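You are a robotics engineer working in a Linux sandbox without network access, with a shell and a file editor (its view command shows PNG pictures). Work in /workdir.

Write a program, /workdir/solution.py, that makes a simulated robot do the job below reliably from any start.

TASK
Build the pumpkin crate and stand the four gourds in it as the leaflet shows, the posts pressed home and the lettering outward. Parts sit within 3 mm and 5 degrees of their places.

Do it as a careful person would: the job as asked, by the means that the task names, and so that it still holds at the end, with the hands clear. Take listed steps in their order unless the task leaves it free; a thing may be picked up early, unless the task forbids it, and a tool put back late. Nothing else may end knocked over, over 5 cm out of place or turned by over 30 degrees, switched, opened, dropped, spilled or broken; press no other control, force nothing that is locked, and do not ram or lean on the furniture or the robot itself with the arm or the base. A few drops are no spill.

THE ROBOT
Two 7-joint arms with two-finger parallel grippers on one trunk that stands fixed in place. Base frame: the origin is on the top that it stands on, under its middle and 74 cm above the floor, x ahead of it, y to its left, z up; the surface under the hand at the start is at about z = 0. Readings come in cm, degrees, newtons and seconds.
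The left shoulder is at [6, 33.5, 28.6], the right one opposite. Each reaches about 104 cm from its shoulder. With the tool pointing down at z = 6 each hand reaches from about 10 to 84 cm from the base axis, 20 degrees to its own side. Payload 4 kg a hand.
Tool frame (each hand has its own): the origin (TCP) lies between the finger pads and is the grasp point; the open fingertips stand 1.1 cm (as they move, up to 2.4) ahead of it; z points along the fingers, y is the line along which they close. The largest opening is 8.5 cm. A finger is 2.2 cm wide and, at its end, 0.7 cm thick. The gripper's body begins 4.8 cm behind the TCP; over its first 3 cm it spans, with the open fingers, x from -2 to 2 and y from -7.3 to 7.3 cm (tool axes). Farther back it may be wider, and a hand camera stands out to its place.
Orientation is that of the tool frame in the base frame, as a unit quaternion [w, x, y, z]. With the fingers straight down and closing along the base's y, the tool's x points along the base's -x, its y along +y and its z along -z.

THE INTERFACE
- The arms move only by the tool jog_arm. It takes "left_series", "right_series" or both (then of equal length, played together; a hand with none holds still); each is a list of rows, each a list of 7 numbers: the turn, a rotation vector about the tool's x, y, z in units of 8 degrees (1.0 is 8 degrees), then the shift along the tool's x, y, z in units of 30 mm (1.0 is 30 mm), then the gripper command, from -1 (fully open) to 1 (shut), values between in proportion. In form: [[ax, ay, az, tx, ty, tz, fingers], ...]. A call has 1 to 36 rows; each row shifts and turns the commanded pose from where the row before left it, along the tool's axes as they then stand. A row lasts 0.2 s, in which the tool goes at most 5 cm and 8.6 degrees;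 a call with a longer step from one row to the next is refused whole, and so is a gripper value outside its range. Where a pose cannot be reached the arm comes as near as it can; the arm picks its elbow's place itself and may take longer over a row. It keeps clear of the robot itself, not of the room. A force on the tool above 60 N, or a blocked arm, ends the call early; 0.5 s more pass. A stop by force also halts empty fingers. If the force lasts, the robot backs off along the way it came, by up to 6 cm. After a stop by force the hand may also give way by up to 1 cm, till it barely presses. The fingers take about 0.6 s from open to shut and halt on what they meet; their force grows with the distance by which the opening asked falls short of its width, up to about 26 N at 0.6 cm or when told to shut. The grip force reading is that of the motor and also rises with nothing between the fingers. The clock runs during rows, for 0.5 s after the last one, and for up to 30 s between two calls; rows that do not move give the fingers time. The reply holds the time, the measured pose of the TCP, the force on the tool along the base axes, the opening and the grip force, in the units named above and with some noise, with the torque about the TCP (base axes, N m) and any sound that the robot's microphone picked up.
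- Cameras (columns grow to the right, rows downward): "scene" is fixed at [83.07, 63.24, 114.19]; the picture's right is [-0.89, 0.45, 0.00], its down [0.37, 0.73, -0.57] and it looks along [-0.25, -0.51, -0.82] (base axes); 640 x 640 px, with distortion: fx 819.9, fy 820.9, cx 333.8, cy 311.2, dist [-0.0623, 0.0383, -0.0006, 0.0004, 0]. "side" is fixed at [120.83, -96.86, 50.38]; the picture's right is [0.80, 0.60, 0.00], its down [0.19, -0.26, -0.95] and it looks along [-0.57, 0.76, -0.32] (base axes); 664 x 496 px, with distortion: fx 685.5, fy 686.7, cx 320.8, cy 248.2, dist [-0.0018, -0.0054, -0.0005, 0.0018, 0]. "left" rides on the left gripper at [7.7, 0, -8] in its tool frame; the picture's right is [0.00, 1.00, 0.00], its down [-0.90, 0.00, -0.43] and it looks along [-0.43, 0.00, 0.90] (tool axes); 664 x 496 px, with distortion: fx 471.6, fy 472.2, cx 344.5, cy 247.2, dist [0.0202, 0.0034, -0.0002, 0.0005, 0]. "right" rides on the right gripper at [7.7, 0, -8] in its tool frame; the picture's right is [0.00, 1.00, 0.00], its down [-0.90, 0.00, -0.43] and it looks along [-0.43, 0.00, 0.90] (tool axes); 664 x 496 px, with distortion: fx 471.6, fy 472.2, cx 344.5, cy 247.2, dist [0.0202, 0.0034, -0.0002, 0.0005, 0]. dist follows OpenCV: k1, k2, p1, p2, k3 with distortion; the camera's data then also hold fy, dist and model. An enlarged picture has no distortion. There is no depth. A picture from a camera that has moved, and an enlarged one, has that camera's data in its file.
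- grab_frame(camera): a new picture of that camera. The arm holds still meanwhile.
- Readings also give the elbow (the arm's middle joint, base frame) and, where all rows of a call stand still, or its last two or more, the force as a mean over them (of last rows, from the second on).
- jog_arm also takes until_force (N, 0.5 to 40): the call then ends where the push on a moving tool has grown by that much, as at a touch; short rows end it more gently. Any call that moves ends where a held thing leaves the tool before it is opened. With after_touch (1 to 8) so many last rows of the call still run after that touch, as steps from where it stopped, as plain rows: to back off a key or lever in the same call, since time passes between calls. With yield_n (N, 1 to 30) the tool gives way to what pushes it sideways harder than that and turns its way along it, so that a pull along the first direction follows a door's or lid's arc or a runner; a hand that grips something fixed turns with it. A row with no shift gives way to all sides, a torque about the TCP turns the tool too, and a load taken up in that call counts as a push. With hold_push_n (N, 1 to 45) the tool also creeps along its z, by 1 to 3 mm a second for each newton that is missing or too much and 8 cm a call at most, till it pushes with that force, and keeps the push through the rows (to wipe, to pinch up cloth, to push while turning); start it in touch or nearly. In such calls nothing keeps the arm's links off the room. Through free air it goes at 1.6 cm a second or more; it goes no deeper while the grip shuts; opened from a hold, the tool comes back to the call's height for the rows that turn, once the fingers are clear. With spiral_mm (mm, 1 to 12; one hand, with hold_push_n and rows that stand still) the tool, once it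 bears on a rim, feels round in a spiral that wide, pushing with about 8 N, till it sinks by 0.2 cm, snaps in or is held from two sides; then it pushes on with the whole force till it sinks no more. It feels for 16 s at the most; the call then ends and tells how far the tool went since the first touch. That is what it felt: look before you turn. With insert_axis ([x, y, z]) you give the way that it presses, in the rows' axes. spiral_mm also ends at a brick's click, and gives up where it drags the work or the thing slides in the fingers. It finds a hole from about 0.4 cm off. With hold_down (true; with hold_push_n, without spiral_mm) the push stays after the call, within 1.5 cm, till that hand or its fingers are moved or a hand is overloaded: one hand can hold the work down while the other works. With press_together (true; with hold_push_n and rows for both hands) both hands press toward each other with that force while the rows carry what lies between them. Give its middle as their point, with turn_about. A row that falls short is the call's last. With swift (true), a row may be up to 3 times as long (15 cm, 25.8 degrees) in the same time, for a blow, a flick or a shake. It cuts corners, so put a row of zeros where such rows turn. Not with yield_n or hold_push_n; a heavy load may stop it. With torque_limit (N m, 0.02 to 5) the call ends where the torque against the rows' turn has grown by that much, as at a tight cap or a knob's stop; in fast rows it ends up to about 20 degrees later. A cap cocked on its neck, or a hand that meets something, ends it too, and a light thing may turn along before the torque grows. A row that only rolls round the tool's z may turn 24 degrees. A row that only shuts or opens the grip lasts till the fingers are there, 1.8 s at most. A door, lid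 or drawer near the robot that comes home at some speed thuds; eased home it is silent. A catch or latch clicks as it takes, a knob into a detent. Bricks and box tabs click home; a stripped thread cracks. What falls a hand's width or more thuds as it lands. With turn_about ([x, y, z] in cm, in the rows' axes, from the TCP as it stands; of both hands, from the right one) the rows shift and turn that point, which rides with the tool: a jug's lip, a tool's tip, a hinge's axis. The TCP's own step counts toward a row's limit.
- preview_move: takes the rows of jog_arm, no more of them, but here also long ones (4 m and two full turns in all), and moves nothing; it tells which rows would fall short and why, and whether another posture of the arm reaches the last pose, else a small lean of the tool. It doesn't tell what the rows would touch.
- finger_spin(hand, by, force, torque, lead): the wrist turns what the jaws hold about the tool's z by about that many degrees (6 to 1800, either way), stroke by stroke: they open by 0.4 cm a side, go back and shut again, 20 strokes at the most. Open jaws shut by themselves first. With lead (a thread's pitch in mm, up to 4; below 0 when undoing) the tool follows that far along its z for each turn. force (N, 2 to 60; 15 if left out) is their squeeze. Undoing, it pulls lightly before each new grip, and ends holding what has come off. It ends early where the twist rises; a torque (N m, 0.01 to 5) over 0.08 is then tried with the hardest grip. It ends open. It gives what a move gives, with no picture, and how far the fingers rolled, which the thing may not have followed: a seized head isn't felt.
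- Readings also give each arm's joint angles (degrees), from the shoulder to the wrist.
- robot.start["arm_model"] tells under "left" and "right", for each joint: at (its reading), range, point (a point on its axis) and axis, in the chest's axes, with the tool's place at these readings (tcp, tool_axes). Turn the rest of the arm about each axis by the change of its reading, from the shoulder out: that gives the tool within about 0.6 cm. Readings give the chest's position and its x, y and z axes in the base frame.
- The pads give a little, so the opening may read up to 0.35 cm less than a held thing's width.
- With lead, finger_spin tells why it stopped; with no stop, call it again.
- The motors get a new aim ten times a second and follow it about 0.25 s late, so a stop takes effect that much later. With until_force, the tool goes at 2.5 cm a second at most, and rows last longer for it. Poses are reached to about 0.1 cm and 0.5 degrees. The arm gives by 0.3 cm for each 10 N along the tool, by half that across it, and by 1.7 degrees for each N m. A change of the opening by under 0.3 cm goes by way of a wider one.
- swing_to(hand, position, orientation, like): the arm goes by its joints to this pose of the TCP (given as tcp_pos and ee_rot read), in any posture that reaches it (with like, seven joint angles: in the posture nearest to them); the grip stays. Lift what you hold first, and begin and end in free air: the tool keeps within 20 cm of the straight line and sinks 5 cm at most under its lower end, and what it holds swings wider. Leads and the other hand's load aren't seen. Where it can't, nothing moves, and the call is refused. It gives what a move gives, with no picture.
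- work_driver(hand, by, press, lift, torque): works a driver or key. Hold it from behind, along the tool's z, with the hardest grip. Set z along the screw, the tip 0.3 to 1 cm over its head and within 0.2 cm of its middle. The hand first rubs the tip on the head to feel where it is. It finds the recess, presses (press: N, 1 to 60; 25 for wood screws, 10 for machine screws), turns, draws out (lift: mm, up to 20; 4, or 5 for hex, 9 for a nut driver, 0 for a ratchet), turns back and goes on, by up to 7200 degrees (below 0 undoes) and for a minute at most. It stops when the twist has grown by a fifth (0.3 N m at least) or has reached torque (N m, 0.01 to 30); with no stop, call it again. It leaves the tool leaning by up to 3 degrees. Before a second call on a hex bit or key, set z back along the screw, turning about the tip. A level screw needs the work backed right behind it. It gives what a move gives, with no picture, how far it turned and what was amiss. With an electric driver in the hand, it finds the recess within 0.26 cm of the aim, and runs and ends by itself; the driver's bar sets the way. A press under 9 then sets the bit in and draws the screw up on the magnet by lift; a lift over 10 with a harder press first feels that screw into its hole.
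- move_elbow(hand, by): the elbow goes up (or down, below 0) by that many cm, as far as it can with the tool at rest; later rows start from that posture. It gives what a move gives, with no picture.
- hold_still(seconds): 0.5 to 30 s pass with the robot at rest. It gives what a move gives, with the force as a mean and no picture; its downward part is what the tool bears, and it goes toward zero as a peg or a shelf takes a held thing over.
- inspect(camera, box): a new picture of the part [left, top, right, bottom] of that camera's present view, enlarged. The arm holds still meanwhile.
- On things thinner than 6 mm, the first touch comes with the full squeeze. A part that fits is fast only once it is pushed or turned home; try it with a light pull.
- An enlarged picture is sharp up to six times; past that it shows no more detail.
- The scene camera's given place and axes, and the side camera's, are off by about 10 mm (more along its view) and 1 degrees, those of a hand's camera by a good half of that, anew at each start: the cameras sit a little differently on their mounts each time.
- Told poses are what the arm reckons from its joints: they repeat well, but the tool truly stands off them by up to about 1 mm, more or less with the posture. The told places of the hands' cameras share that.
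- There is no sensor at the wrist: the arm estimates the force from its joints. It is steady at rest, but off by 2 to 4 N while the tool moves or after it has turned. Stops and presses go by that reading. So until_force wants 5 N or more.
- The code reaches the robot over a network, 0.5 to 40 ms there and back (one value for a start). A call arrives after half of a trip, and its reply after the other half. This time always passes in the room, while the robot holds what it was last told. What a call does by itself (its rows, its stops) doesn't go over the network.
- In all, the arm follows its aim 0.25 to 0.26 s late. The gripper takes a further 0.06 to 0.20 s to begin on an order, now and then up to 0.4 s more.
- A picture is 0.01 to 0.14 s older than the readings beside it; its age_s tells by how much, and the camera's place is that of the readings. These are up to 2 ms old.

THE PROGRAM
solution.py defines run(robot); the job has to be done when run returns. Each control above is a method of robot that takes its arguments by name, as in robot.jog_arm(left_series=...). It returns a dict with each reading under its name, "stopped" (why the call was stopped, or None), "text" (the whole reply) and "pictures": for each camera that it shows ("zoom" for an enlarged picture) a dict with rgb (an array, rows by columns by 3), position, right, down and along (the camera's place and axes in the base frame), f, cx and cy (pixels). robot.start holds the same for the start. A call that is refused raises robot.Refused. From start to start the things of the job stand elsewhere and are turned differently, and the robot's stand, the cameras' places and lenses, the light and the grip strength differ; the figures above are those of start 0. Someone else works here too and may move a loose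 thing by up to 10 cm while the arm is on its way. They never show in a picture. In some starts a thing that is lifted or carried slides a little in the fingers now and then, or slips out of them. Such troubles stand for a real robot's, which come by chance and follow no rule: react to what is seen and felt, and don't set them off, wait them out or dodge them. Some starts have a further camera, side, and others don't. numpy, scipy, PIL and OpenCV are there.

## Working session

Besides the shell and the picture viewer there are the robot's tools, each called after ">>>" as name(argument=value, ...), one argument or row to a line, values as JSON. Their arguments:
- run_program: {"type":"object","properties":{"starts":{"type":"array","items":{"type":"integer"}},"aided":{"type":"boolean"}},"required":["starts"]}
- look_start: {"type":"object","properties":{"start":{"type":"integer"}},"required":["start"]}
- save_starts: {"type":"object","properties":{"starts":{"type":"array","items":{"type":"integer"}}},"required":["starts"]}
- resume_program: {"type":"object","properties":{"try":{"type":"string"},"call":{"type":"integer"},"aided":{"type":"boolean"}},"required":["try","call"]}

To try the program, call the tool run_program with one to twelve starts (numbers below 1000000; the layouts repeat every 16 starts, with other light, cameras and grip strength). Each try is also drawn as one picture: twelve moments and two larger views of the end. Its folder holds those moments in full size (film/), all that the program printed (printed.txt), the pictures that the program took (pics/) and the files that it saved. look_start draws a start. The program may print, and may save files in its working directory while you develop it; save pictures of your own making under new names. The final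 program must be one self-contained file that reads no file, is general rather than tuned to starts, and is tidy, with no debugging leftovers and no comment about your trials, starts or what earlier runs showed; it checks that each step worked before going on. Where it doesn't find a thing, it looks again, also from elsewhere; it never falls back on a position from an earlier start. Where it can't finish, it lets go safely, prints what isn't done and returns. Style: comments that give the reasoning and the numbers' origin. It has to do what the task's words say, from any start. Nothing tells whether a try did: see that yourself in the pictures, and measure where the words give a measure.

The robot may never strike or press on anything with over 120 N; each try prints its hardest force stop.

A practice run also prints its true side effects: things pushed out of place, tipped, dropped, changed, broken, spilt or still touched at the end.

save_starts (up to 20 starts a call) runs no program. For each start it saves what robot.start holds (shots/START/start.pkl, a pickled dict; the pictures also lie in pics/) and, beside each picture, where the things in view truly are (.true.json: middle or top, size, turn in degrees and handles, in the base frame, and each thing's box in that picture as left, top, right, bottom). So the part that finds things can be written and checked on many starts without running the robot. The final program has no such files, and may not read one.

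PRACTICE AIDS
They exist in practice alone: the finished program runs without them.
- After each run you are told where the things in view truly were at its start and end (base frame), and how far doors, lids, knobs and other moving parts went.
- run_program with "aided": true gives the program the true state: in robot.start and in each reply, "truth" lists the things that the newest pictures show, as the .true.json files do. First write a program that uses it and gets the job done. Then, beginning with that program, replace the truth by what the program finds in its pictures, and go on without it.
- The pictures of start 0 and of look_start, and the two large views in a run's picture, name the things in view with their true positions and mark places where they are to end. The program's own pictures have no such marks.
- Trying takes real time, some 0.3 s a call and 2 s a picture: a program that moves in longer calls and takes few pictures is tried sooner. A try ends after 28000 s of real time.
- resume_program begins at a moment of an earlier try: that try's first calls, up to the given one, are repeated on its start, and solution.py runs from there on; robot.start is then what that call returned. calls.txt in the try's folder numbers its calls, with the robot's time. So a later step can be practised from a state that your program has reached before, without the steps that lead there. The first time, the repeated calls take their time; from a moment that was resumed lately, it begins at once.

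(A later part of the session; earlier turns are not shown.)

```bash
cd /workdir && ls && cat build.sh && wc -l src/*.py && cat src/0_*.py 2>/dev/null; cat src/1_vision.py
```

```text
__pycache__
build.sh
dbg.py
dev.py
drop.py
e1.py
e2.py
e3.py
e4.py
e5.py
e6.py
held.py
lab.py
lib0.py
moved.py
pics
rec.py
runs
sheet.py
shots
show.py
snd.py
solution.py
src
src_v2
src_v3
start0
t1.py
t2.py
t3.py
t4.py
t5.py
t6.py
t7.py
t8.py
v
#!/bin/sh
cd /workdir
if [ "$1" = final ]; then cat src/[0-9]_*.py > solution.py; else cat src/[0-9]_*.py dev.py > solution.py; fi
python -m py_compile solution.py && wc -l solution.py
  560 src/1_vision.py
  162 src/2_arm.py
  567 src/3_job.py
 1289 total
import copy

import numpy as np
import cv2
from scipy import fft
from scipy.optimize import least_squares
from scipy.spatial.transform import Rotation

# ---------------------------------------------------------------- frames
# A pose is a 4 x 4 matrix; lengths are in cm and angles in degrees.


def pose(at=(0, 0, 0), yaw=0.0, pitch=0.0, roll=0.0):
    T = np.eye(4)
    T[:3, :3] = Rotation.from_euler("ZYX", [yaw, pitch, roll], degrees=True).as_matrix()
    T[:3, 3] = at
    return T


def twist(d):
    """The pose of a shift d[:3] and a rotation vector d[3:]."""
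    T = np.eye(4)
    T[:3, :3] = Rotation.from_rotvec(d[3:], degrees=True).as_matrix()
    T[:3, 3] = d[:3]
    return T


def untwist(T):
    return np.r_[T[:3, 3], Rotation.from_matrix(T[:3, :3]).as_rotvec(degrees=True)]


def inv(T):
    return np.linalg.inv(T)


def apply(T, points):
    return np.asarray(points, float) @ T[:3, :3].T + T[:3, 3]


def shifted(T, by):
    """T moved along the base's axes."""
    return pose(by) @ T


def heading(T):
    return np.degrees(np.arctan2(T[1, 0], T[0, 0]))


def wrap(angle, period=360.0):
    return (angle + period / 2) % period - period / 2


def unit(v):
    return v / np.maximum(np.linalg.norm(v, axis=-1, keepdims=True), 1e-9)


def gap(A, B):
    """Distance and angle between two poses."""
    d = untwist(inv(A) @ B)
    return np.linalg.norm(d[:3]), np.linalg.norm(d[3:])


# ---------------------------------------------------------------- models


class Shape:
    """Points along a thing's edges, to be matched with edges in a picture, and
    boxes that stand for its bulk, to tell what it hides."""

    def __init__(self, bevel=0.0):
        self.bevel = bevel
        self.boxes = []
        self.edges = np.zeros((0, 13))  # point, tangent, two face normals, kind

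    def line(self, a, b, face1, face2, kind=0, step=0.3):
        """Kind 0 is a solid's edge. Kind 1 is a rim on a face (face1 is that
        face) whose side toward face2 is the darker one."""
        a, b = np.array(a, float), np.array(b, float)
        length = np.linalg.norm(b - a)
        margin = min(0.12 / length, 0.3)  # corners are blurred and rounded
        count = max(2, round(length / step))
        rows = [np.r_[a + t * (b - a), (b - a) / length, face1, face2, kind]
                for t in np.linspace(margin, 1 - margin, count)]
        self.edges = np.vstack([self.edges, rows])

    def prism(self, outline, low, high, step, upright_step):
        """An upright solid; its outline runs anticlockwise."""
        corners = np.c_[np.array(outline, float), np.zeros(len(outline))]
        along = unit(np.roll(corners, -1, 0) - corners)
        out = np.cross(along, UP)
        for i, (a, b) in enumerate(zip(corners, np.roll(corners, -1, 0))):
            self.line(a + high * UP, b + high * UP, UP, out[i], step=step)
            self.line(a + low * UP, b + low * UP, -UP, out[i], step=step)
            if np.cross(along[i - 1], along[i])[2] > 0:
                self.line(a + low * UP, a + high * UP, out[i - 1], out[i], step=upright_step)

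    def rim(self, outline, step=0.3, dark_inside=True):
        corners = np.c_[np.array(outline, float), np.zeros(len(outline))]
        for a, b in zip(corners, np.roll(corners, -1, 0)):
            inward = np.cross(UP, unit(b - a))
            self.line(a, b, UP, inward if dark_inside else -inward, 1, step)

    def ring(self, middle, radius, count=36):
        angles = np.linspace(0, 2 * np.pi, count, endpoint=False)
        out = np.c_[np.cos(angles), np.sin(angles), 0 * angles]
        rows = np.c_[np.r_[middle, 0] + radius * out, np.cross(UP, out),
                     np.tile(UP, (count, 1)), -out, np.ones(count)]
        self.edges = np.vstack([self.edges, rows])

    def box(self, low, high):
        self.boxes.append((np.array(low, float), np.array(high, float)))
        return self

    def add(self, other, T):
        """Take in another shape that stands square to this one."""
        e = other.edges.copy()
        self.bevel = max(self.bevel, other.bevel)
        e[:, :3] = apply(T, e[:, :3])
        for k in (3, 6, 9):
            e[:, k:k + 3] = e[:, k:k + 3] @ T[:3, :3].T
        self.edges = np.vstack([self.edges, e])
        for box in other.boxes:
            corners = apply(T, box)
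            self.box(corners.min(0), corners.max(0))
        return self

    def edges_from(self, eye):
        return self.edges

    def hides(self, T, eye, points):
        """Which points lie behind this shape, standing at T, as seen from eye."""
        back = inv(T)
        start = apply(back, eye)
        ray = apply(back, points) - start
        ray[np.abs(ray) < 1e-9] = 1e-9
        hidden = np.zeros(len(points), bool)
        for low, high in self.boxes:
            a, b = (low - start) / ray, (high - start) / ray
            enter, leave = np.minimum(a, b).max(1), np.maximum(a, b).min(1)
            hidden |= (enter < leave) & (enter < 1) & (leave > 0)
        return hidden


class GourdShape(Shape):
    """A gourd's body as a smooth barrel, origin in the middle of its foot. Its
    outline slides over the surface, so it is worked out for each viewpoint."""

    RADIUS, WAIST, HALF, POWER = 2.31, 3.3, 3.7, 2.44

    def edges_from(self, eye):
        t = np.linspace(-1, 1, 81)
        radius = self.RADIUS * (1 - np.abs(t) ** self.POWER) ** (1 / self.POWER)
        height = np.maximum(self.WAIST + self.HALF * t, 0)
        sight = self.WAIST * UP - eye
        ray = unit(sight)
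        first = unit(np.cross(ray, np.eye(3)[np.abs(ray).argmin()]))
        angles = np.linspace(0, 2 * np.pi, 60, endpoint=False)[:, None]
        around = np.cos(angles) * first + np.sin(angles) * np.cross(ray, first)
        out = unit(around - ray * self.RADIUS / np.linalg.norm(sight))
        k = (np.linalg.norm(out[:, :2], axis=1)[:, None] * radius + out[:, 2:] * height).argmax(1)
        point = np.c_[unit(out[:, :2]) * radius[k, None], height[k]]
        return np.c_[point, np.cross(ray, around), unit(eye - point), -out, np.ones(len(point))]

    def hides(self, T, eye, points):
        scale = 0.96 * np.array([self.RADIUS, self.RADIUS, self.WAIST])
        start = (apply(inv(T), eye) - self.WAIST * UP) / scale
        ray = (apply(inv(T), points) - self.WAIST * UP) / scale - start
        t = np.clip(-(ray @ start) / (ray ** 2).sum(1), 0, 1)
        return np.linalg.norm(start + t[:, None] * ray, axis=1) < 1


UP = np.array([0.0, 0.0, 1.0])
QUARTERS = [(1, 1), (-1, 1), (-1, -1), (1, -1)]


def rectangle(length, width, middle=(0, 0)):
    return [(middle[0] + a * length / 2, middle[1] + b * width / 2) for a, b in QUARTERS]


# The kit's measures, read off enlarged pictures of its parts.
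FLOOR_TOP = 1.8
SOCKETS = [(9.8 * a, 5.8 * b) for a, b in QUARTERS]
SOCKET_WIDTH = 1.26
SEATS = [(4.3 * a, 2.7 * b) for a, b in QUARTERS]
SEAT_RADIUS = 2.03
POST_WIDTH, POST_HEIGHT, TENON_LENGTH = 2.2, 6.8, 1.2
GROOVE_WIDTH, CORE_WIDTH = 0.7, 1.1
THICKNESS, CHAMFER = 0.6, 0.18
# The paints against the wood around them: log(red / green), log(blue / green).
PAINTS = {"orange": (0.42, -0.52), "green": (-0.31, 0.08), "teal": (-0.6, 0.2)}


def floor_shape(open_sockets):
    """Origin in the middle of the top face, x along the length."""
    shape = Shape()
    for middle in open_sockets:
        shape.rim(rectangle(SOCKET_WIDTH, SOCKET_WIDTH, middle), step=0.15)
    for middle in SEATS:
        shape.ring(middle, SEAT_RADIUS)
    return shape.box((-11.3, -7.3, -FLOOR_TOP), (11.3, 7.3, -0.1))


def post_shape():
    """Origin in the middle of the shoulder that comes to rest on the floor."""
    h, g, c = POST_WIDTH / 2, GROOVE_WIDTH / 2, CORE_WIDTH / 2
    side = [(h, -h), (h, -g), (c, -g), (c, g), (h, g)]
    outline = [apply(pose(yaw=90 * k), (x, y, 0))[:2] for k in range(4) for x, y in side]
    shape = Shape(bevel=0.07)
    shape.prism(outline, 0, POST_HEIGHT, 0.15, 0.25)
    shape.box((-c, -c, 0), (c, c, POST_HEIGHT))
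    for a, b in QUARTERS:
        legs = np.array([(a * g, b * g, 0), (a * h, b * h, POST_HEIGHT)])
        shape.box(legs.min(0), legs.max(0))
    return shape


def plate_shape(length, height):
    """A slat or end panel: origin in the middle of the lower edge, x along it."""
    x, c = length / 2, CHAMFER
    flat = Shape(bevel=0.05)
    flat.prism([(c - x, 0), (x - c, 0), (x, c), (x, height - c), (x - c, height), (c - x, height),
                (-x, height - c), (-x, c)], -THICKNESS / 2, THICKNESS / 2, 0.3, 0.07)
    flat.box((-x, c, -THICKNESS / 2), (x, height - c, THICKNESS / 2))
    flat.box((c - x, 0, -THICKNESS / 2), (x - c, height, THICKNESS / 2))
    return Shape().add(flat, pose(roll=90))


def board_shape(width, thickness):
    """A kit board, 30 cm along x and paler than the table; origin on its top."""
    shape = Shape()
    shape.rim(rectangle(30, width), step=0.6, dark_inside=False)
    return shape.box((-15, -width / 2, -thickness), (15, width / 2, -0.1))


def finger_reach(opening):
    """How far the fingertips stand ahead of the TCP: 2.4 shut, 1.1 wide open."""
    return 2.4 - 1.3 * (opening / 8.5) ** 2.5


def finger_shape(opening):
    """Pads, fingers, knuckles and links in the tool's frame, as the other hand's camera shows them."""
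    tip, y = finger_reach(opening), opening / 2
    shape = Shape()
    for s in (1, -1):
        for x, thick, back, front in ((1.15, 0.8, 4.0, -0.05), (1.05, 1.5, 4.2, 0.5),
                                      (1.5, 3.3, 5.6, 3.8), (2.0, 7.2 - y, 9.5, 5.2)):
            ys = sorted((s * y, s * (y + thick)))
            shape.box((-x, ys[0], tip - back), (x, ys[1], tip - front))
    return shape


# ---------------------------------------------------------------- pictures


class View:
    """A picture with its camera. `fix` takes the camera's told pose to its true one."""

    def __init__(self, picture, fix=np.eye(4)):
        self.rgb = picture["rgb"].astype(np.float32)
        self.told = np.eye(4)
        axes = np.column_stack([picture[k] for k in ("right", "down", "along")])
        self.told[:3, :3] = Rotation.from_matrix(axes).as_matrix()
        self.told[:3, 3] = picture["position"]
        self.focal = np.array([picture["f"], picture.get("fy", picture["f"])])
        self.centre = np.array([picture["cx"], picture["cy"]])
        self.dist = np.array(picture.get("dist", np.zeros(5)), float)
        self.size = np.array(self.rgb.shape[1::-1])
        self.camera = self.told @ fix
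        self.tool = None      # the tool's pose, for a hand's camera
        self.in_front = []    # (shape, pose) of what hides the scene: the fingers

    @property
    def eye(self):
        return self.camera[:3, 3]

    def pixels(self, local):
        """Pixels of points given in the camera's frame."""
        xy = np.clip(local[..., :2] / np.maximum(local[..., 2:], 0.1), -3, 3)
        x, y = xy[..., 0], xy[..., 1]
        k1, k2, p1, p2, k3 = self.dist
        r2 = x * x + y * y
        radial = 1 + r2 * (k1 + r2 * (k2 + r2 * k3))
        bent = np.stack([x * radial + 2 * p1 * x * y + p2 * (r2 + 2 * x * x),
                         y * radial + p1 * (r2 + 2 * y * y) + 2 * p2 * x * y], -1)
        return bent * self.focal + self.centre

    def project(self, points):
        return self.pixels(apply(inv(self.camera), points))

    def rays(self, pixels):
        K = np.array([[self.focal[0], 0, self.centre[0]], [0, self.focal[1], self.centre[1]], [0, 0, 1]])
        xy = cv2.undistortPoints(np.array(pixels, float).reshape(-1, 1, 2), K, self.dist)[:, 0]
        return unit(np.c_[xy, np.ones(len(xy))]) @ self.camera[:3, :3].T

    def on_plane(self, pixels, height):
        rays = self.rays(pixels)
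        return self.eye + rays * ((height - self.eye[2]) / rays[:, 2:])

    def inside(self, pixels, margin=3):
        return np.all((pixels >= margin) & (pixels <= self.size - 1 - margin), axis=-1)

    def sample(self, pixels, image=None):
        at = pixels.astype(np.float32).reshape(len(pixels), -1, 2)
        image = self.rgb if image is None else image
        got = cv2.remap(image, at, None, cv2.INTER_LINEAR, borderMode=cv2.BORDER_REPLICATE)
        return got.reshape(pixels.shape[:-1] + image.shape[2:])

    def tint(self, colour):
        """For each pixel how far it has this colour: 0 for wood, 1 for the paint."""
        light = np.log(cv2.GaussianBlur(self.rgb, (0, 0), 1.0) + 6)
        chroma = light[..., [0, 2]] - light[..., [1]]
        # Wood fills most of every picture, so it is the reference against colour casts.
        bright = light.mean(2) > np.percentile(light.mean(2), 40)
        chroma -= np.median(chroma[bright], axis=0)
        paint = np.array(PAINTS[colour])
        along = chroma @ paint / (paint @ paint)
        aside = np.abs(chroma @ (paint[::-1] * [1, -1])) / (paint @ paint)
        return (along - np.maximum(aside - 0.3, 0)).astype(np.float32)

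    def silhouette(self, colour, shrink):
        """A smaller view that shows this colour dark and all else light."""
        small = copy.copy(self)
        light = 220 - 170 * np.clip((self.tint(colour) - 0.25) / 0.5, 0, 1)
        light = cv2.resize(light, None, fx=1 / shrink, fy=1 / shrink, interpolation=cv2.INTER_AREA)
        small.rgb = np.dstack([cv2.GaussianBlur(light, (0, 0), 0.7)] * 3)
        small.size = np.array(light.shape[::-1])
        small.focal, small.centre = self.focal / shrink, (self.centre + 0.5) / shrink - 0.5
        return small

    def hidden(self, points, things):
        hidden = np.zeros(len(points), bool)
        for shape, T in list(things) + self.in_front:
            hidden |= shape.hides(T, self.eye, points)
        return hidden


class Outline:
    """The edge points of a shape that a view should show, and how strong an edge
    the picture has at each distance across them."""

    STEP = 0.5  # pixels between the readings across an edge

    def __init__(self, view, shape, T, others, reach):
        e = shape.edges_from(apply(inv(T), view.eye))
        point, tangent, face1, face2, rim = e[:, :3], e[:, 3:6], e[:, 6:9], e[:, 9:12], e[:, 12] > 0
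        ray = unit(point - apply(inv(T), view.eye))
        facing1, facing2 = -(ray * face1).sum(1), -(ray * face2).sum(1)
        across = unit(np.cross(tangent, ray))
        across *= np.sign((across * np.where(rim[:, None], -face2, face1 + face2)).sum(1))[:, None]
        # Where a face is seen nearly edge on, its two edges merge; keep the outer one.
        crease = ~rim & (np.minimum(facing1, facing2) > 0)
        keep = np.where(rim, facing1, np.maximum(facing1, facing2)) > 0.02
        keep &= ~crease | (np.minimum(facing1, facing2) > 0.2)
        # A rounded edge shows its outline where the ray grazes the rounding.
        bulge = np.where(crease[:, None], unit(face1 + face2), across)
        inward = (face1 + face2) / np.maximum(1 + (face1 * face2).sum(1, keepdims=True), 1)
        rounded = point + ~rim[:, None] * shape.bevel * (bulge - inward)
        clear = apply(T, point + 0.03 * np.where(rim[:, None], face1, face1 + face2))
        keep &= ~view.hidden(clear, [(shape, T)])
        depth = np.linalg.norm(clear - view.eye, axis=1, keepdims=True)
        aside = 2.5 * depth / view.focal[0] * (across @ T[:3, :3].T)
        for side in (1, -1):
            keep &= ~view.hidden(clear + side * aside, others)
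        at = view.project(apply(T, rounded))
        along = view.project(apply(T, rounded + 0.1 * tangent)) - at
        # An edge that points at the camera has no length in the picture.
        keep &= view.inside(at) & (np.linalg.norm(along, axis=1) > 0.02 * view.focal[0] / depth[:, 0])
        self.view, self.count = view, int(keep.sum())
        self.points, self.at, self.crease = rounded[keep], at[keep], crease[keep]
        if not self.count:
            return
        along = unit(along[keep])
        self.normal = along[:, ::-1] * [1, -1]
        outward = view.project(apply(T, self.points + 0.05 * across[keep])) - self.at
        self.normal *= np.sign((self.normal * outward).sum(1))[:, None]
        self.offsets = np.arange(-reach - 1, reach + 1.01, self.STEP)
        grid = (self.at[:, None, None] + self.offsets[:, None, None] * self.normal[:, None, None]
                + np.array([-1.2, 0, 1.2])[:, None] * along[:, None, None])
        profile = view.sample(grid).mean(2)
        change = profile[:, 4:] - profile[:, :-4]
        level = (profile[:, 4:] + profile[:, :-4]).mean(2) / 2 + 15
        self.offsets = self.offsets[2:-2]
        self.slope = np.where(rim[keep, None], np.maximum(change.mean(2), 0), np.sqrt((change ** 2).mean(2)))
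        contrast = self.slope / level
        # Grain and noise change the brightness by up to about 5 % over 2 px.
        self.strength = contrast ** 2 / (contrast ** 2 + 0.1 ** 2)

    def misses(self, T, camera=None):
        """How far each point lies across its edge, in pixels, with the shape at T."""
        camera = self.view.camera if camera is None else camera
        return ((self.view.pixels(apply(inv(camera) @ T, self.points)) - self.at) * self.normal).sum(1)

    def peaks(self):
        """For each point the offset of the likeliest edge, and its weight."""
        s = self.slope
        top = np.zeros(s.shape, bool)
        top[:, 1:-1] = (s[:, 1:-1] >= s[:, :-2]) & (s[:, 1:-1] > s[:, 2:])
        nearness = 1 / (1 + (self.offsets / self.offsets[-1]) ** 2)
        best = np.clip((top * s * nearness).argmax(1), 1, s.shape[1] - 2)
        rows = np.arange(self.count)
        a, b, c = s[rows, best - 1], s[rows, best], s[rows, best + 1]
        fraction = np.clip(0.5 * (a - c) / np.minimum(a - 2 * b + c, -1e-6), -1, 1)
        weight = top[rows, best] * self.strength[rows, best] * np.where(self.crease, 0.3, 1.0)
        return self.offsets[best] + self.STEP * fraction, weight


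class Fit:
    """A pose found in pictures, the share of the expected edge points that were
    there, their number, and the pose's standard errors along its own axes."""

    def __init__(self, T, share=0.0, count=0, error=np.full(6, np.inf), outlines=()):
        self.T, self.share, self.count, self.error, self.outlines = T, share, count, error, outlines

    def good(self, share=0.5, count=30):
        return self.share >= share and self.count >= count


def slopes(outlines, T, free):
    """Pixels across each edge point for a unit step in each free direction."""
    steps = 0.01 * np.eye(6)[free]
    return np.column_stack([np.concatenate([o.misses(T @ twist(d)) - o.misses(T) for o in outlines])
                            for d in steps]) / 0.01


def outlines_of(views, shape, T, others, reach):
    found = [Outline(view, shape, T, others, reach) for view in views]
    return [o for o in found if o.count]


def capture(views, shape, T, span, others=()):
    """The best of a grid of poses within +-span (at most three of the six
    directions) of T. Summing over all points first keeps grain, shadows and
    neighbouring edges from leading the fine fit astray."""
    span = np.array(span, float)
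    free = np.flatnonzero(span)
    outlines = outlines_of(views, shape, T, others, 1)
    if not outlines:
        return T
    swing = np.abs(slopes(outlines, T, free)) * span[free]
    reach = int(np.clip(np.percentile(swing.sum(1), 95) + 2, 3, 60))
    outlines = outlines_of(views, shape, T, others, reach)
    rate = slopes(outlines, T, free).astype(np.float32)
    strength = np.vstack([o.strength * np.where(o.crease, 0.5, 1.0)[:, None] for o in outlines])
    axes = [np.linspace(-s, s, 2 * int(np.clip(px / 1.2, 2, 14)) + 1)
            for s, px in zip(span[free], np.percentile(swing, 90, axis=0))]
    grid = np.stack(np.meshgrid(*axes), -1).reshape(-1, len(free)).astype(np.float32)
    column = np.rint((grid @ rate.T + reach) / Outline.STEP).astype(np.int32)
    score = strength[np.arange(len(rate)), np.clip(column, 0, strength.shape[1] - 1)].mean(1)
    step = np.zeros(6)
    step[free] = grid[np.argmax(score - 0.01 * ((grid / span[free]) ** 2).sum(1))]
    return T @ twist(step)


def refine(views, shape, T, sigma, others=(), prior=None):
    """Robust least squares on the edge points. sigma says how far the pose may
    stray from the prior in each of its six directions; 0 locks a direction."""
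    sigma = np.array(sigma, float)
    free = np.flatnonzero(sigma)
    prior = T if prior is None else prior
    for reach, scale in ((4, 1.5), (3, 0.8), (2, 0.5), (2, 0.4)):
        outlines = outlines_of(views, shape, T, others, reach)
        if sum(o.count for o in outlines) < 8:
            return Fit(T)
        offset, weight = map(np.concatenate, zip(*[o.peaks() for o in outlines]))
        rate = slopes(outlines, T, free)
        strayed = untwist(inv(prior) @ T)[free]
        step = np.zeros(len(free))
        for _ in range(6):
            miss = offset - rate @ step
            # Neighbouring points err alike, so each counts as one of 1 px error.
            w = weight / (1 + (miss / scale) ** 2)
            stiffness = rate.T @ (rate * w[:, None]) + np.diag(sigma[free] ** -2)
            step = np.linalg.solve(stiffness, rate.T @ (w * offset) - strayed / sigma[free] ** 2)
        full, error = np.zeros(6), np.zeros(6)
        full[free], error[free] = step, np.sqrt(np.diag(np.linalg.inv(stiffness)))
        T = T @ twist(full)
    sharp = ~np.concatenate([o.crease for o in outlines])
    there = (np.abs(miss) < 1.0) & (weight > 0.25) & sharp
    return Fit(T, there.sum() / max(sharp.sum(), 1), int(there.sum()), error, outlines)


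def fit(views, shape, T, span, sigma, others=()):
    start = T
    for shrink in (1.0, 0.35):
        start = capture(views, shape, start, shrink * np.array(span), others)
    return refine(views, shape, start, sigma, others, prior=T)


def search_flat(view, shape, height, region, yaws):
    """Find a thing that lies flat by its rims alone, anywhere in region (x0, x1,
    y0, y1): lay the picture out as a map at the rims' height and correlate its
    brightness slopes with those expected. Returns the best pose."""
    cell = 0.2
    rims = shape.edges[shape.edges[:, 12] > 0]
    half = int(np.linalg.norm(rims[:, :2], axis=1).max() / cell) + 2
    xs, ys = (np.arange(low - half * cell, high + half * cell, cell) for low, high in (region[:2], region[2:]))
    ground = np.stack([*np.meshgrid(xs, ys), np.full((len(ys), len(xs)), height)], -1)
    at = view.project(ground)
    seen = view.inside(at) & ~view.hidden(ground.reshape(-1, 3), ()).reshape(at.shape[:2])
    grey = np.log(cv2.GaussianBlur(view.rgb.mean(2), (0, 0), 0.9) + 15)
    slope = np.array(np.gradient(cv2.GaussianBlur(view.sample(at, grey), (0, 0), 0.8))[::-1])
    slope *= cv2.erode(seen.astype(np.uint8), np.ones((5, 5)))
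    # Strong edges count no more than clear ones: 3 % a cell is more than grain.
    slope /= np.linalg.norm(slope, axis=0) + 0.03
    size = [fft.next_fast_len(n, True) for n in seen.shape]
    spectrum = fft.rfft2(slope.astype(np.float32), size)
    best = (-np.inf, None)
    for yaw in yaws:
        turn = pose(yaw=yaw)
        cells = np.rint(apply(turn, rims[:, :3])[:, :2] / cell).astype(int)
        pattern = np.zeros((*size, 2), np.float32)
        np.add.at(pattern, (-cells[:, 1], -cells[:, 0]), -apply(turn, rims[:, 9:12])[:, :2])
        score = fft.irfft2((spectrum * fft.rfft2(pattern.transpose(2, 0, 1))).sum(0), size)
        score = score[half:len(ys) - half, half:len(xs) - half]
        j, i = np.unravel_index(score.argmax(), score.shape)
        if score[j, i] > best[0]:
            best = (score[j, i], pose((xs[half + i], ys[half + j], height), yaw))
    return best[1]


def gourd_spots(view, colour, height, allowed):
    """Where gourds of this colour stand on a surface of that height. The picture is
    laid out as a map at their waist; allowed(points) says where to look."""
    cell, level = 0.25, height + GourdShape.WAIST
    xs, ys = np.arange(25, 75, cell), np.arange(-50, 55, cell)
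    ground = np.stack([*np.meshgrid(xs, ys), np.full((len(ys), len(xs)), level)], -1)
    at = view.project(ground)
    # Grey things, such as the fingers, come to half of the green paint's tint.
    painted = view.inside(at) & allowed(ground) & (view.sample(at, view.tint(colour)) > 0.7)
    cover = cv2.GaussianBlur(painted.astype(np.float32), (0, 0), 1.3 / cell)
    spots = []
    # A whole gourd covers 0.8 of that blur, half of one 0.55.
    while cover.max() > 0.5 and len(spots) < 4:
        spot = ground[np.unravel_index(cover.argmax(), cover.shape)]
        cover[np.linalg.norm(ground - spot, axis=-1) < 4.2] = 0
        spots.append(spot - GourdShape.WAIST * UP)
    return spots


def calibrate(views, shape, poses):
    """The camera's true place on its mount, from views of one thing that lies
    flat and still; poses are its free fits in each view. Returns the fix, the
    thing's pose and the worst view's mean miss in pixels."""
    data = []
    for view, T in zip(views, poses):
        outline = Outline(view, shape, T, (), 2)
        data.append((outline, *outline.peaks()))
    first = pose((*poses[0][:2, 3], FLOOR_TOP), heading(poses[0]))

    def misses(x):
        T, fix = first @ pose((x[6], x[7], 0), x[8]), twist(x[:6])
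        return [(o.misses(T, o.view.told @ fix) - offset) * np.sqrt(weight) for o, offset, weight in data]

    def all_misses(x):
        return np.concatenate(misses(x) + [0.5 * x[:6]])  # the mount is within 1 cm and 1 degree or so

    x = least_squares(all_misses, np.zeros(9), loss="soft_l1").x
    x = least_squares(all_misses, x, loss="cauchy", f_scale=0.5).x
    worst = max(np.abs(m).sum() / np.sqrt(d[2]).sum() for m, d in zip(misses(x), data))
    return twist(x[:6]), first @ pose((x[6], x[7], 0), x[8]), worst
```

```bash
cd /workdir && cat src/2_arm.py; cat dev.py; cat drop.py; cat e6.py; cat lab.py
```

```text
# ---------------------------------------------------------------- arms

# The hand camera in the tool's frame, as given; calibration finds the rest.
MOUNT = pose((7.69, 0, -8.055), pitch=-25.5) @ pose(yaw=90)
# Shoulder to wrist with the elbow 2 cm short of straight, and wrist to TCP (arm model).
REACH, HAND_LENGTH = 71.5, 31.0


class Trouble(Exception):
    """A step didn't work; the message says what was seen or felt."""


def hand_pose(at, yaw=0.0, lean=0.0):
    """Fingers down, the camera toward heading yaw; lean tips the fingers that way."""
    return pose(at, yaw) @ pose(pitch=-lean) @ pose(roll=180)


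def at_height(T, z):
    return shifted(T, (0, 0, z - T[2, 3]))


class Arm:
    def __init__(self, robot, side):
        self.robot, self.side = robot, side
        self.sign = 1 if side == "left" else -1
        self.shoulder = apply(pose(robot.start["chest position"]), (6, 33.5 * self.sign, 0))
        self.fingers = -1.0
        self.fix = np.eye(4)
        self.read(robot.start)
        self.aim = self.T

    def read(self, reply):
        w, x, y, z = reply[self.side + "_ee_rot"]
        self.T = pose(reply[self.side + "_tcp_pos"])
        self.T[:3, :3] = Rotation.from_quat([x, y, z, w]).as_matrix()
        self.force = np.array(reply[self.side + "_contact_force"], float)
        self.moment = np.array(reply[self.side + "_moment"], float)
        self.opening = reply[self.side + "_grip_width"]
        self.elbow = np.array(reply[self.side + "_elbow"], float)
        self.stopped, self.heard = reply.get("stopped"), reply.get("heard") or ""

    def rows_to(self, start, goal, step, turn=8.0):
        """Rows along a straight line. The heading goes the way that keeps the
        camera off the robot's side, which is also the wrist's free way."""
        yaw0, yaw1 = heading(start), heading(goal)
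        tilt0, tilt1 = pose(yaw=-yaw0) @ start, pose(yaw=-yaw1) @ goal
        tilt = untwist(inv(tilt0) @ tilt1)[3:]
        way = goal[:3, 3] - start[:3, 3]
        angle = abs(yaw1 - yaw0) + np.linalg.norm(tilt)
        count = int(max(1, np.ceil(np.linalg.norm(way) / step - 1e-3), np.ceil(angle / turn)))
        rows, last = [], start
        for t in np.arange(1, count + 1) / count:
            T = pose(yaw=yaw0 + t * (yaw1 - yaw0)) @ tilt0 @ twist(np.r_[0, 0, 0, t * tilt])
            T[:3, 3] = start[:3, 3] + t * way
            d = untwist(inv(last) @ T)
            rows.append([*(d[3:] / 8).tolist(), *(d[:3] / 3).tolist(), self.fingers])
            last = T
        return rows

    def still(self, count):
        return [[0.0] * 6 + [self.fingers]] * count

    def play(self, rows, goal, **options):
        """Rows add up from the commanded pose, which `aim` keeps track of."""
        for first in range(0, len(rows), 36):
            self.read(self.robot.jog_arm(**{self.side + "_series": rows[first:first + 36]}, **options))
            if self.stopped:
                break
        self.aim = self.T if self.stopped or goal is None else goal
        return not self.stopped

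    def move(self, *goals, step=4.0, settle=3, **options):
        rows, last = [], self.aim
        for goal in goals:
            rows += self.rows_to(last, goal, step)
            last = goal
        return self.play(rows + self.still(settle), last, **options)

    def go(self, *goals, step=4.0):
        """A move through free air that has to arrive."""
        for _ in range(2):
            if not self.move(*goals, step=step):
                raise Trouble(f"the {self.side} arm was stopped: {self.stopped}")
            distance, angle = gap(self.T, goals[-1])
            if distance < 0.3 and angle < 1.0:
                return
            self.aim, goals = self.T, goals[-1:]
        if distance > 0.6 or angle > 2.0:
            raise Trouble(f"the {self.side} arm fell {distance:.1f} cm and {angle:.0f} degrees short")

    def wrist(self, T):
        """From the shoulder to the wrist, with the tool at T."""
        return apply(T, (0, 0, -HAND_LENGTH)) - self.shoulder

    def ceiling(self, T):
        """The greatest height at which the arm still reaches this pose."""
        wrist = self.wrist(T)
        return T[2, 3] - wrist[2] + np.sqrt(max(REACH ** 2 - wrist[:2] @ wrist[:2], 0))

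    def within_reach(self, T):
        """T, drawn level toward the shoulder as far as the arm's reach asks."""
        wrist = self.wrist(T)
        excess = np.linalg.norm(wrist[:2]) - np.sqrt(max(REACH ** 2 - wrist[2] ** 2, 0))
        return shifted(T, -max(excess, 0) * unit(wrist * (1, 1, 0)))

    def raise_elbow(self):
        """Turns of the hand swing the elbow sideways bit by bit, toward the room."""
        axis = unit(self.wrist(self.T))
        out = unit(np.cross(axis, np.cross(self.elbow - self.shoulder, axis)))
        if out @ unit(UP - axis * axis[2]) < np.cos(np.radians(28)):
            self.read(self.robot.move_elbow(hand=self.side, by=30))

    def travel(self, goal, height, step=4.0):
        """Up to that height, across, and down to the goal."""
        over = at_height(goal, max(goal[2, 3], min(height, self.ceiling(goal))))
        up = [at_height(self.aim, height)] if self.aim[2, 3] < height - 0.5 else []
        if abs(heading(goal) - heading(self.aim)) > 110:
            middle = ((up or [self.aim])[0][:3, 3] + over[:3, 3]) / 2
            self.go(*up, hand_pose(middle, (heading(goal) + heading(self.aim)) / 2), step=step)
            self.raise_elbow()
            up = []
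        self.go(*up, over, goal, step=step)
        self.raise_elbow()

    def align(self, goal, points, tolerance):
        """Bring these points of the tool's frame to within tolerance, sideways, of
        where they are at the goal. The joints stick against steps under 0.7 mm
        or 0.4 degrees, so each correction goes by way of a detour."""
        for attempt in range(10):
            miss = np.linalg.norm((apply(goal, points) - apply(self.T, points))[:, :2], axis=1).max()
            if miss < tolerance * (1 + 0.1 * attempt):
                break
            # Part of the miss is chance, which it would be wrong to correct in full.
            error = untwist(inv(self.T) @ goal) * (1.0 if attempt == 0 else 0.6)
            aim = self.aim @ twist(error)
            self.move(shifted(aim @ pose(yaw=2.5), (0, 0, 0.5)), aim)
        print('    align', attempt, round(miss, 3), untwist(inv(goal) @ self.T))
        self.aim = goal  # from here on, steps count from where the tool is
        return miss

    def grip(self, opening):
        self.fingers = float(np.clip(1 - opening / 4.25, -1, 1))
        self.play(self.still(1), self.aim)

    def swing(self, goal, like):
        x, y, z, w = Rotation.from_matrix(goal[:3, :3]).as_quat().tolist()
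        self.read(self.robot.swing_to(hand=self.side, position=goal[:3, 3].tolist(),
                                      orientation=[w, x, y, z], like=list(like)))
        self.aim = self.T

    def look(self):
        """The picture's axes are finer than the orientation reading, and the TCP
        reading is what moves are measured by, so the view takes one of each."""
        view = View(self.robot.grab_frame(camera=self.side)["pictures"][self.side])
        view.tool = view.told @ inv(MOUNT)
        view.tool[:3, 3] = self.T[:3, 3]
        view.told = view.tool @ MOUNT
        view.camera = view.told @ self.fix
        view.in_front = [(finger_shape(self.opening), view.tool)]
        return view


# ---- dev only
import pickle as _pk, time as _tm
class _Rec:
    count = 0
    def __init__(s, robot):
        s._r = robot; s.start = robot.start; s.Refused = robot.Refused; s.n = 0
        s.f = open('calls.pkl', 'wb'); s._save('start', {}, robot.start)
    def _save(s, name, kw, r):
        if isinstance(r, dict):
            r = dict(r)
            if r.get('pictures'):
                r['pictures'] = {c: {k: v for k, v in p.items() if k != 'rgb'} for c, p in r['pictures'].items()}
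        _pk.dump((s.n, name, kw, r), s.f); s.f.flush(); _Rec.count = s.n; s.n += 1
    def __getattr__(s, name):
        def call(**kw):
            try:
                r = getattr(s._r, name)(**kw)
            except s.Refused as e:
                s._save(name, kw, 'REFUSED ' + str(e)); raise
            s._save(name, kw, r); s.last = r
            return r
        return call
np.set_printoptions(precision=2, suppress=True, linewidth=170)
_run = run
def run(robot):
    t = _tm.time()
    try: _run(_Rec(robot))
    except Exception:
        import traceback; print(traceback.format_exc()); _b.print(traceback.format_exc()[-600:])
    finally: print('real time', round(_tm.time() - t))
import builtins as _b
_log = open('log.txt', 'w')
def print(*a):
    _b.print(f'[{_Rec.count}]', *a, file=_log, flush=True)
    if str(a[0]).startswith(('Not done', 'Done')): _b.print(*a)


# ---- dev only: drop parts on purpose
import random as _rnd
_drop = dict(rows=None)
_play = Arm.play
def _play_drop(self, rows, goal, **options):
    if _drop['rows'] is not None and self is _drop['arm']:
        for k, row in enumerate(rows):
            if any(row[:6]):
                _drop['rows'] -= 1
            if _drop['rows'] < 0:
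                _drop['rows'] = None
                wide = 1 - (self.opening + 1.0) / 4.25
                rows = [list(r) for r in rows[:k + 3]] + [[0.0] * 7] * 2
                rows = rows[:k] + [r[:6] + [wide] for r in rows[k:]]
                _play(self, rows, None)
                _play(self, self.still(1), None)
                self.stopped = 'the held thing left the tool'
                print('   DROPPED')
                return False
    return _play(self, rows, goal, **options)
Arm.play = _play_drop


def run(robot):
    j = Job(robot); _rnd.seed(int(robot.start['left_tcp_pos'][0] * 100))
    for arm in (j.left, j.right):
        arm.swing(hand_pose((42, 34 * arm.sign, 33), 0, 10), (0, 15, 0, 90, 0, 70, -10))
    j.survey()
    across = lambda at: inv(j.floor) @ turned(j.floor @ pose(at, 90), 180, -35)
    along = lambda at: inv(j.floor) @ turned(j.floor @ pose(at), 180, -35)
    for socket in sorted(SOCKETS)[:2]:
        j.install(POST, None, across((*socket, 0)), j.fetch_post, j.set_post)
    j.watch = lambda place: None
    for kind, colour, place, fetch, n in ((POST, None, across((9.8, 5.8, 0)), j.fetch_post, 24), (GOURD, _rnd.choice(['orange', 'green']), across((4.3, 2.7, -.4)), j.fetch_gourd, 20),
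            (PANEL, None, across((9.8, 0, 0)), j.fetch_wall, 28), (SLAT, None, along((0, 5.8, 0)), j.fetch_wall, 26), (SLAT, 'teal', along((0, 5.8, 3)), j.fetch_wall, 32)):
        part = _rnd.choice(j.waiting(kind, colour)) if kind is GOURD else j.waiting(kind, colour)[0]; arm = part.board.arm
        if kind is PANEL: j.park(j.left)
        try:
            fetch(part, place)
        except Trouble as t:
            print('skip', t); part.held = None; arm.grip(kind.opening); continue
        _drop.update(rows=_rnd.randrange(n), arm=arm); print('   plan', _drop['rows'])
        try:
            j.bring(arm, part, place, 9.5); _drop['rows'] = 0; arm.go(shifted(arm.aim, (0, 0, .2)))
        except Trouble as t:
            print('   TROUBLE', t, arm.T[:3, 3])
        before = arm.T @ part.held; part.held = None; j.parts.remove(part)
        arm.grip(kind.opening)
        views = j.search_views(arm, arm.T[:3, 3])
        _pk.dump(dict(kind=kind.name, colour=colour, before=before, home=part.T, n=_Rec.count, floor=j.floor, boards=[b.T for b in j.boards],
                      parts=[(p.kind.name, p.colour, p.T, p.place) for p in j.parts]), open(f'drop{_Rec.count:03d}.pkl', 'wb'))
# offline access to a dev run: views with calibration from the log
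import rec,re,glob,pickle,sheet,dbg,builtins
exec(''.join(open(f).read() for f in sorted(glob.glob('/workdir/src/[0-9]_*.py'))))
np.set_printoptions(precision=2,suppress=True,linewidth=170)
def tool(r,s):
    w,x,y,z=r[s+'_ee_rot'];T=pose(r[s+'_tcp_pos']);T[:3,:3]=Rotation.from_quat([x,y,z,w]).as_matrix();return T
def load(tag):
    run='/workdir/runs/'+tag.replace('_','_start');C=rec.calls(run)
    cal=[twist(np.array(m.split(),float)) for m in re.findall(r'cal \[([-\d. ]+)\] \[',open(run+'/log.txt').read())]
    fix=dict(zip(('left','right'),cal));V={}
    for n,name,kw,r in C:
        if not isinstance(r,dict): continue
        if 'left_tcp_pos' in r: last=r
        if name=='grab_frame' and kw['camera'] in fix:
            V[n]=(kw['camera'],r,last)
    def get(n):
        s,r,last=V[n];v=View(rec.pic(r['pictures'][s]));v.tool=v.told@inv(MOUNT);v.tool[:3,3]=last[s+'_tcp_pos']
        v.told=v.tool@MOUNT;v.camera=v.told@fix[s];v.in_front=[(finger_shape(last[s+'_grip_width']),v.tool)];v.truth=r.get('truth');v.last=last;return v
    get.ns=sorted(V);get.C=C
    return get
```

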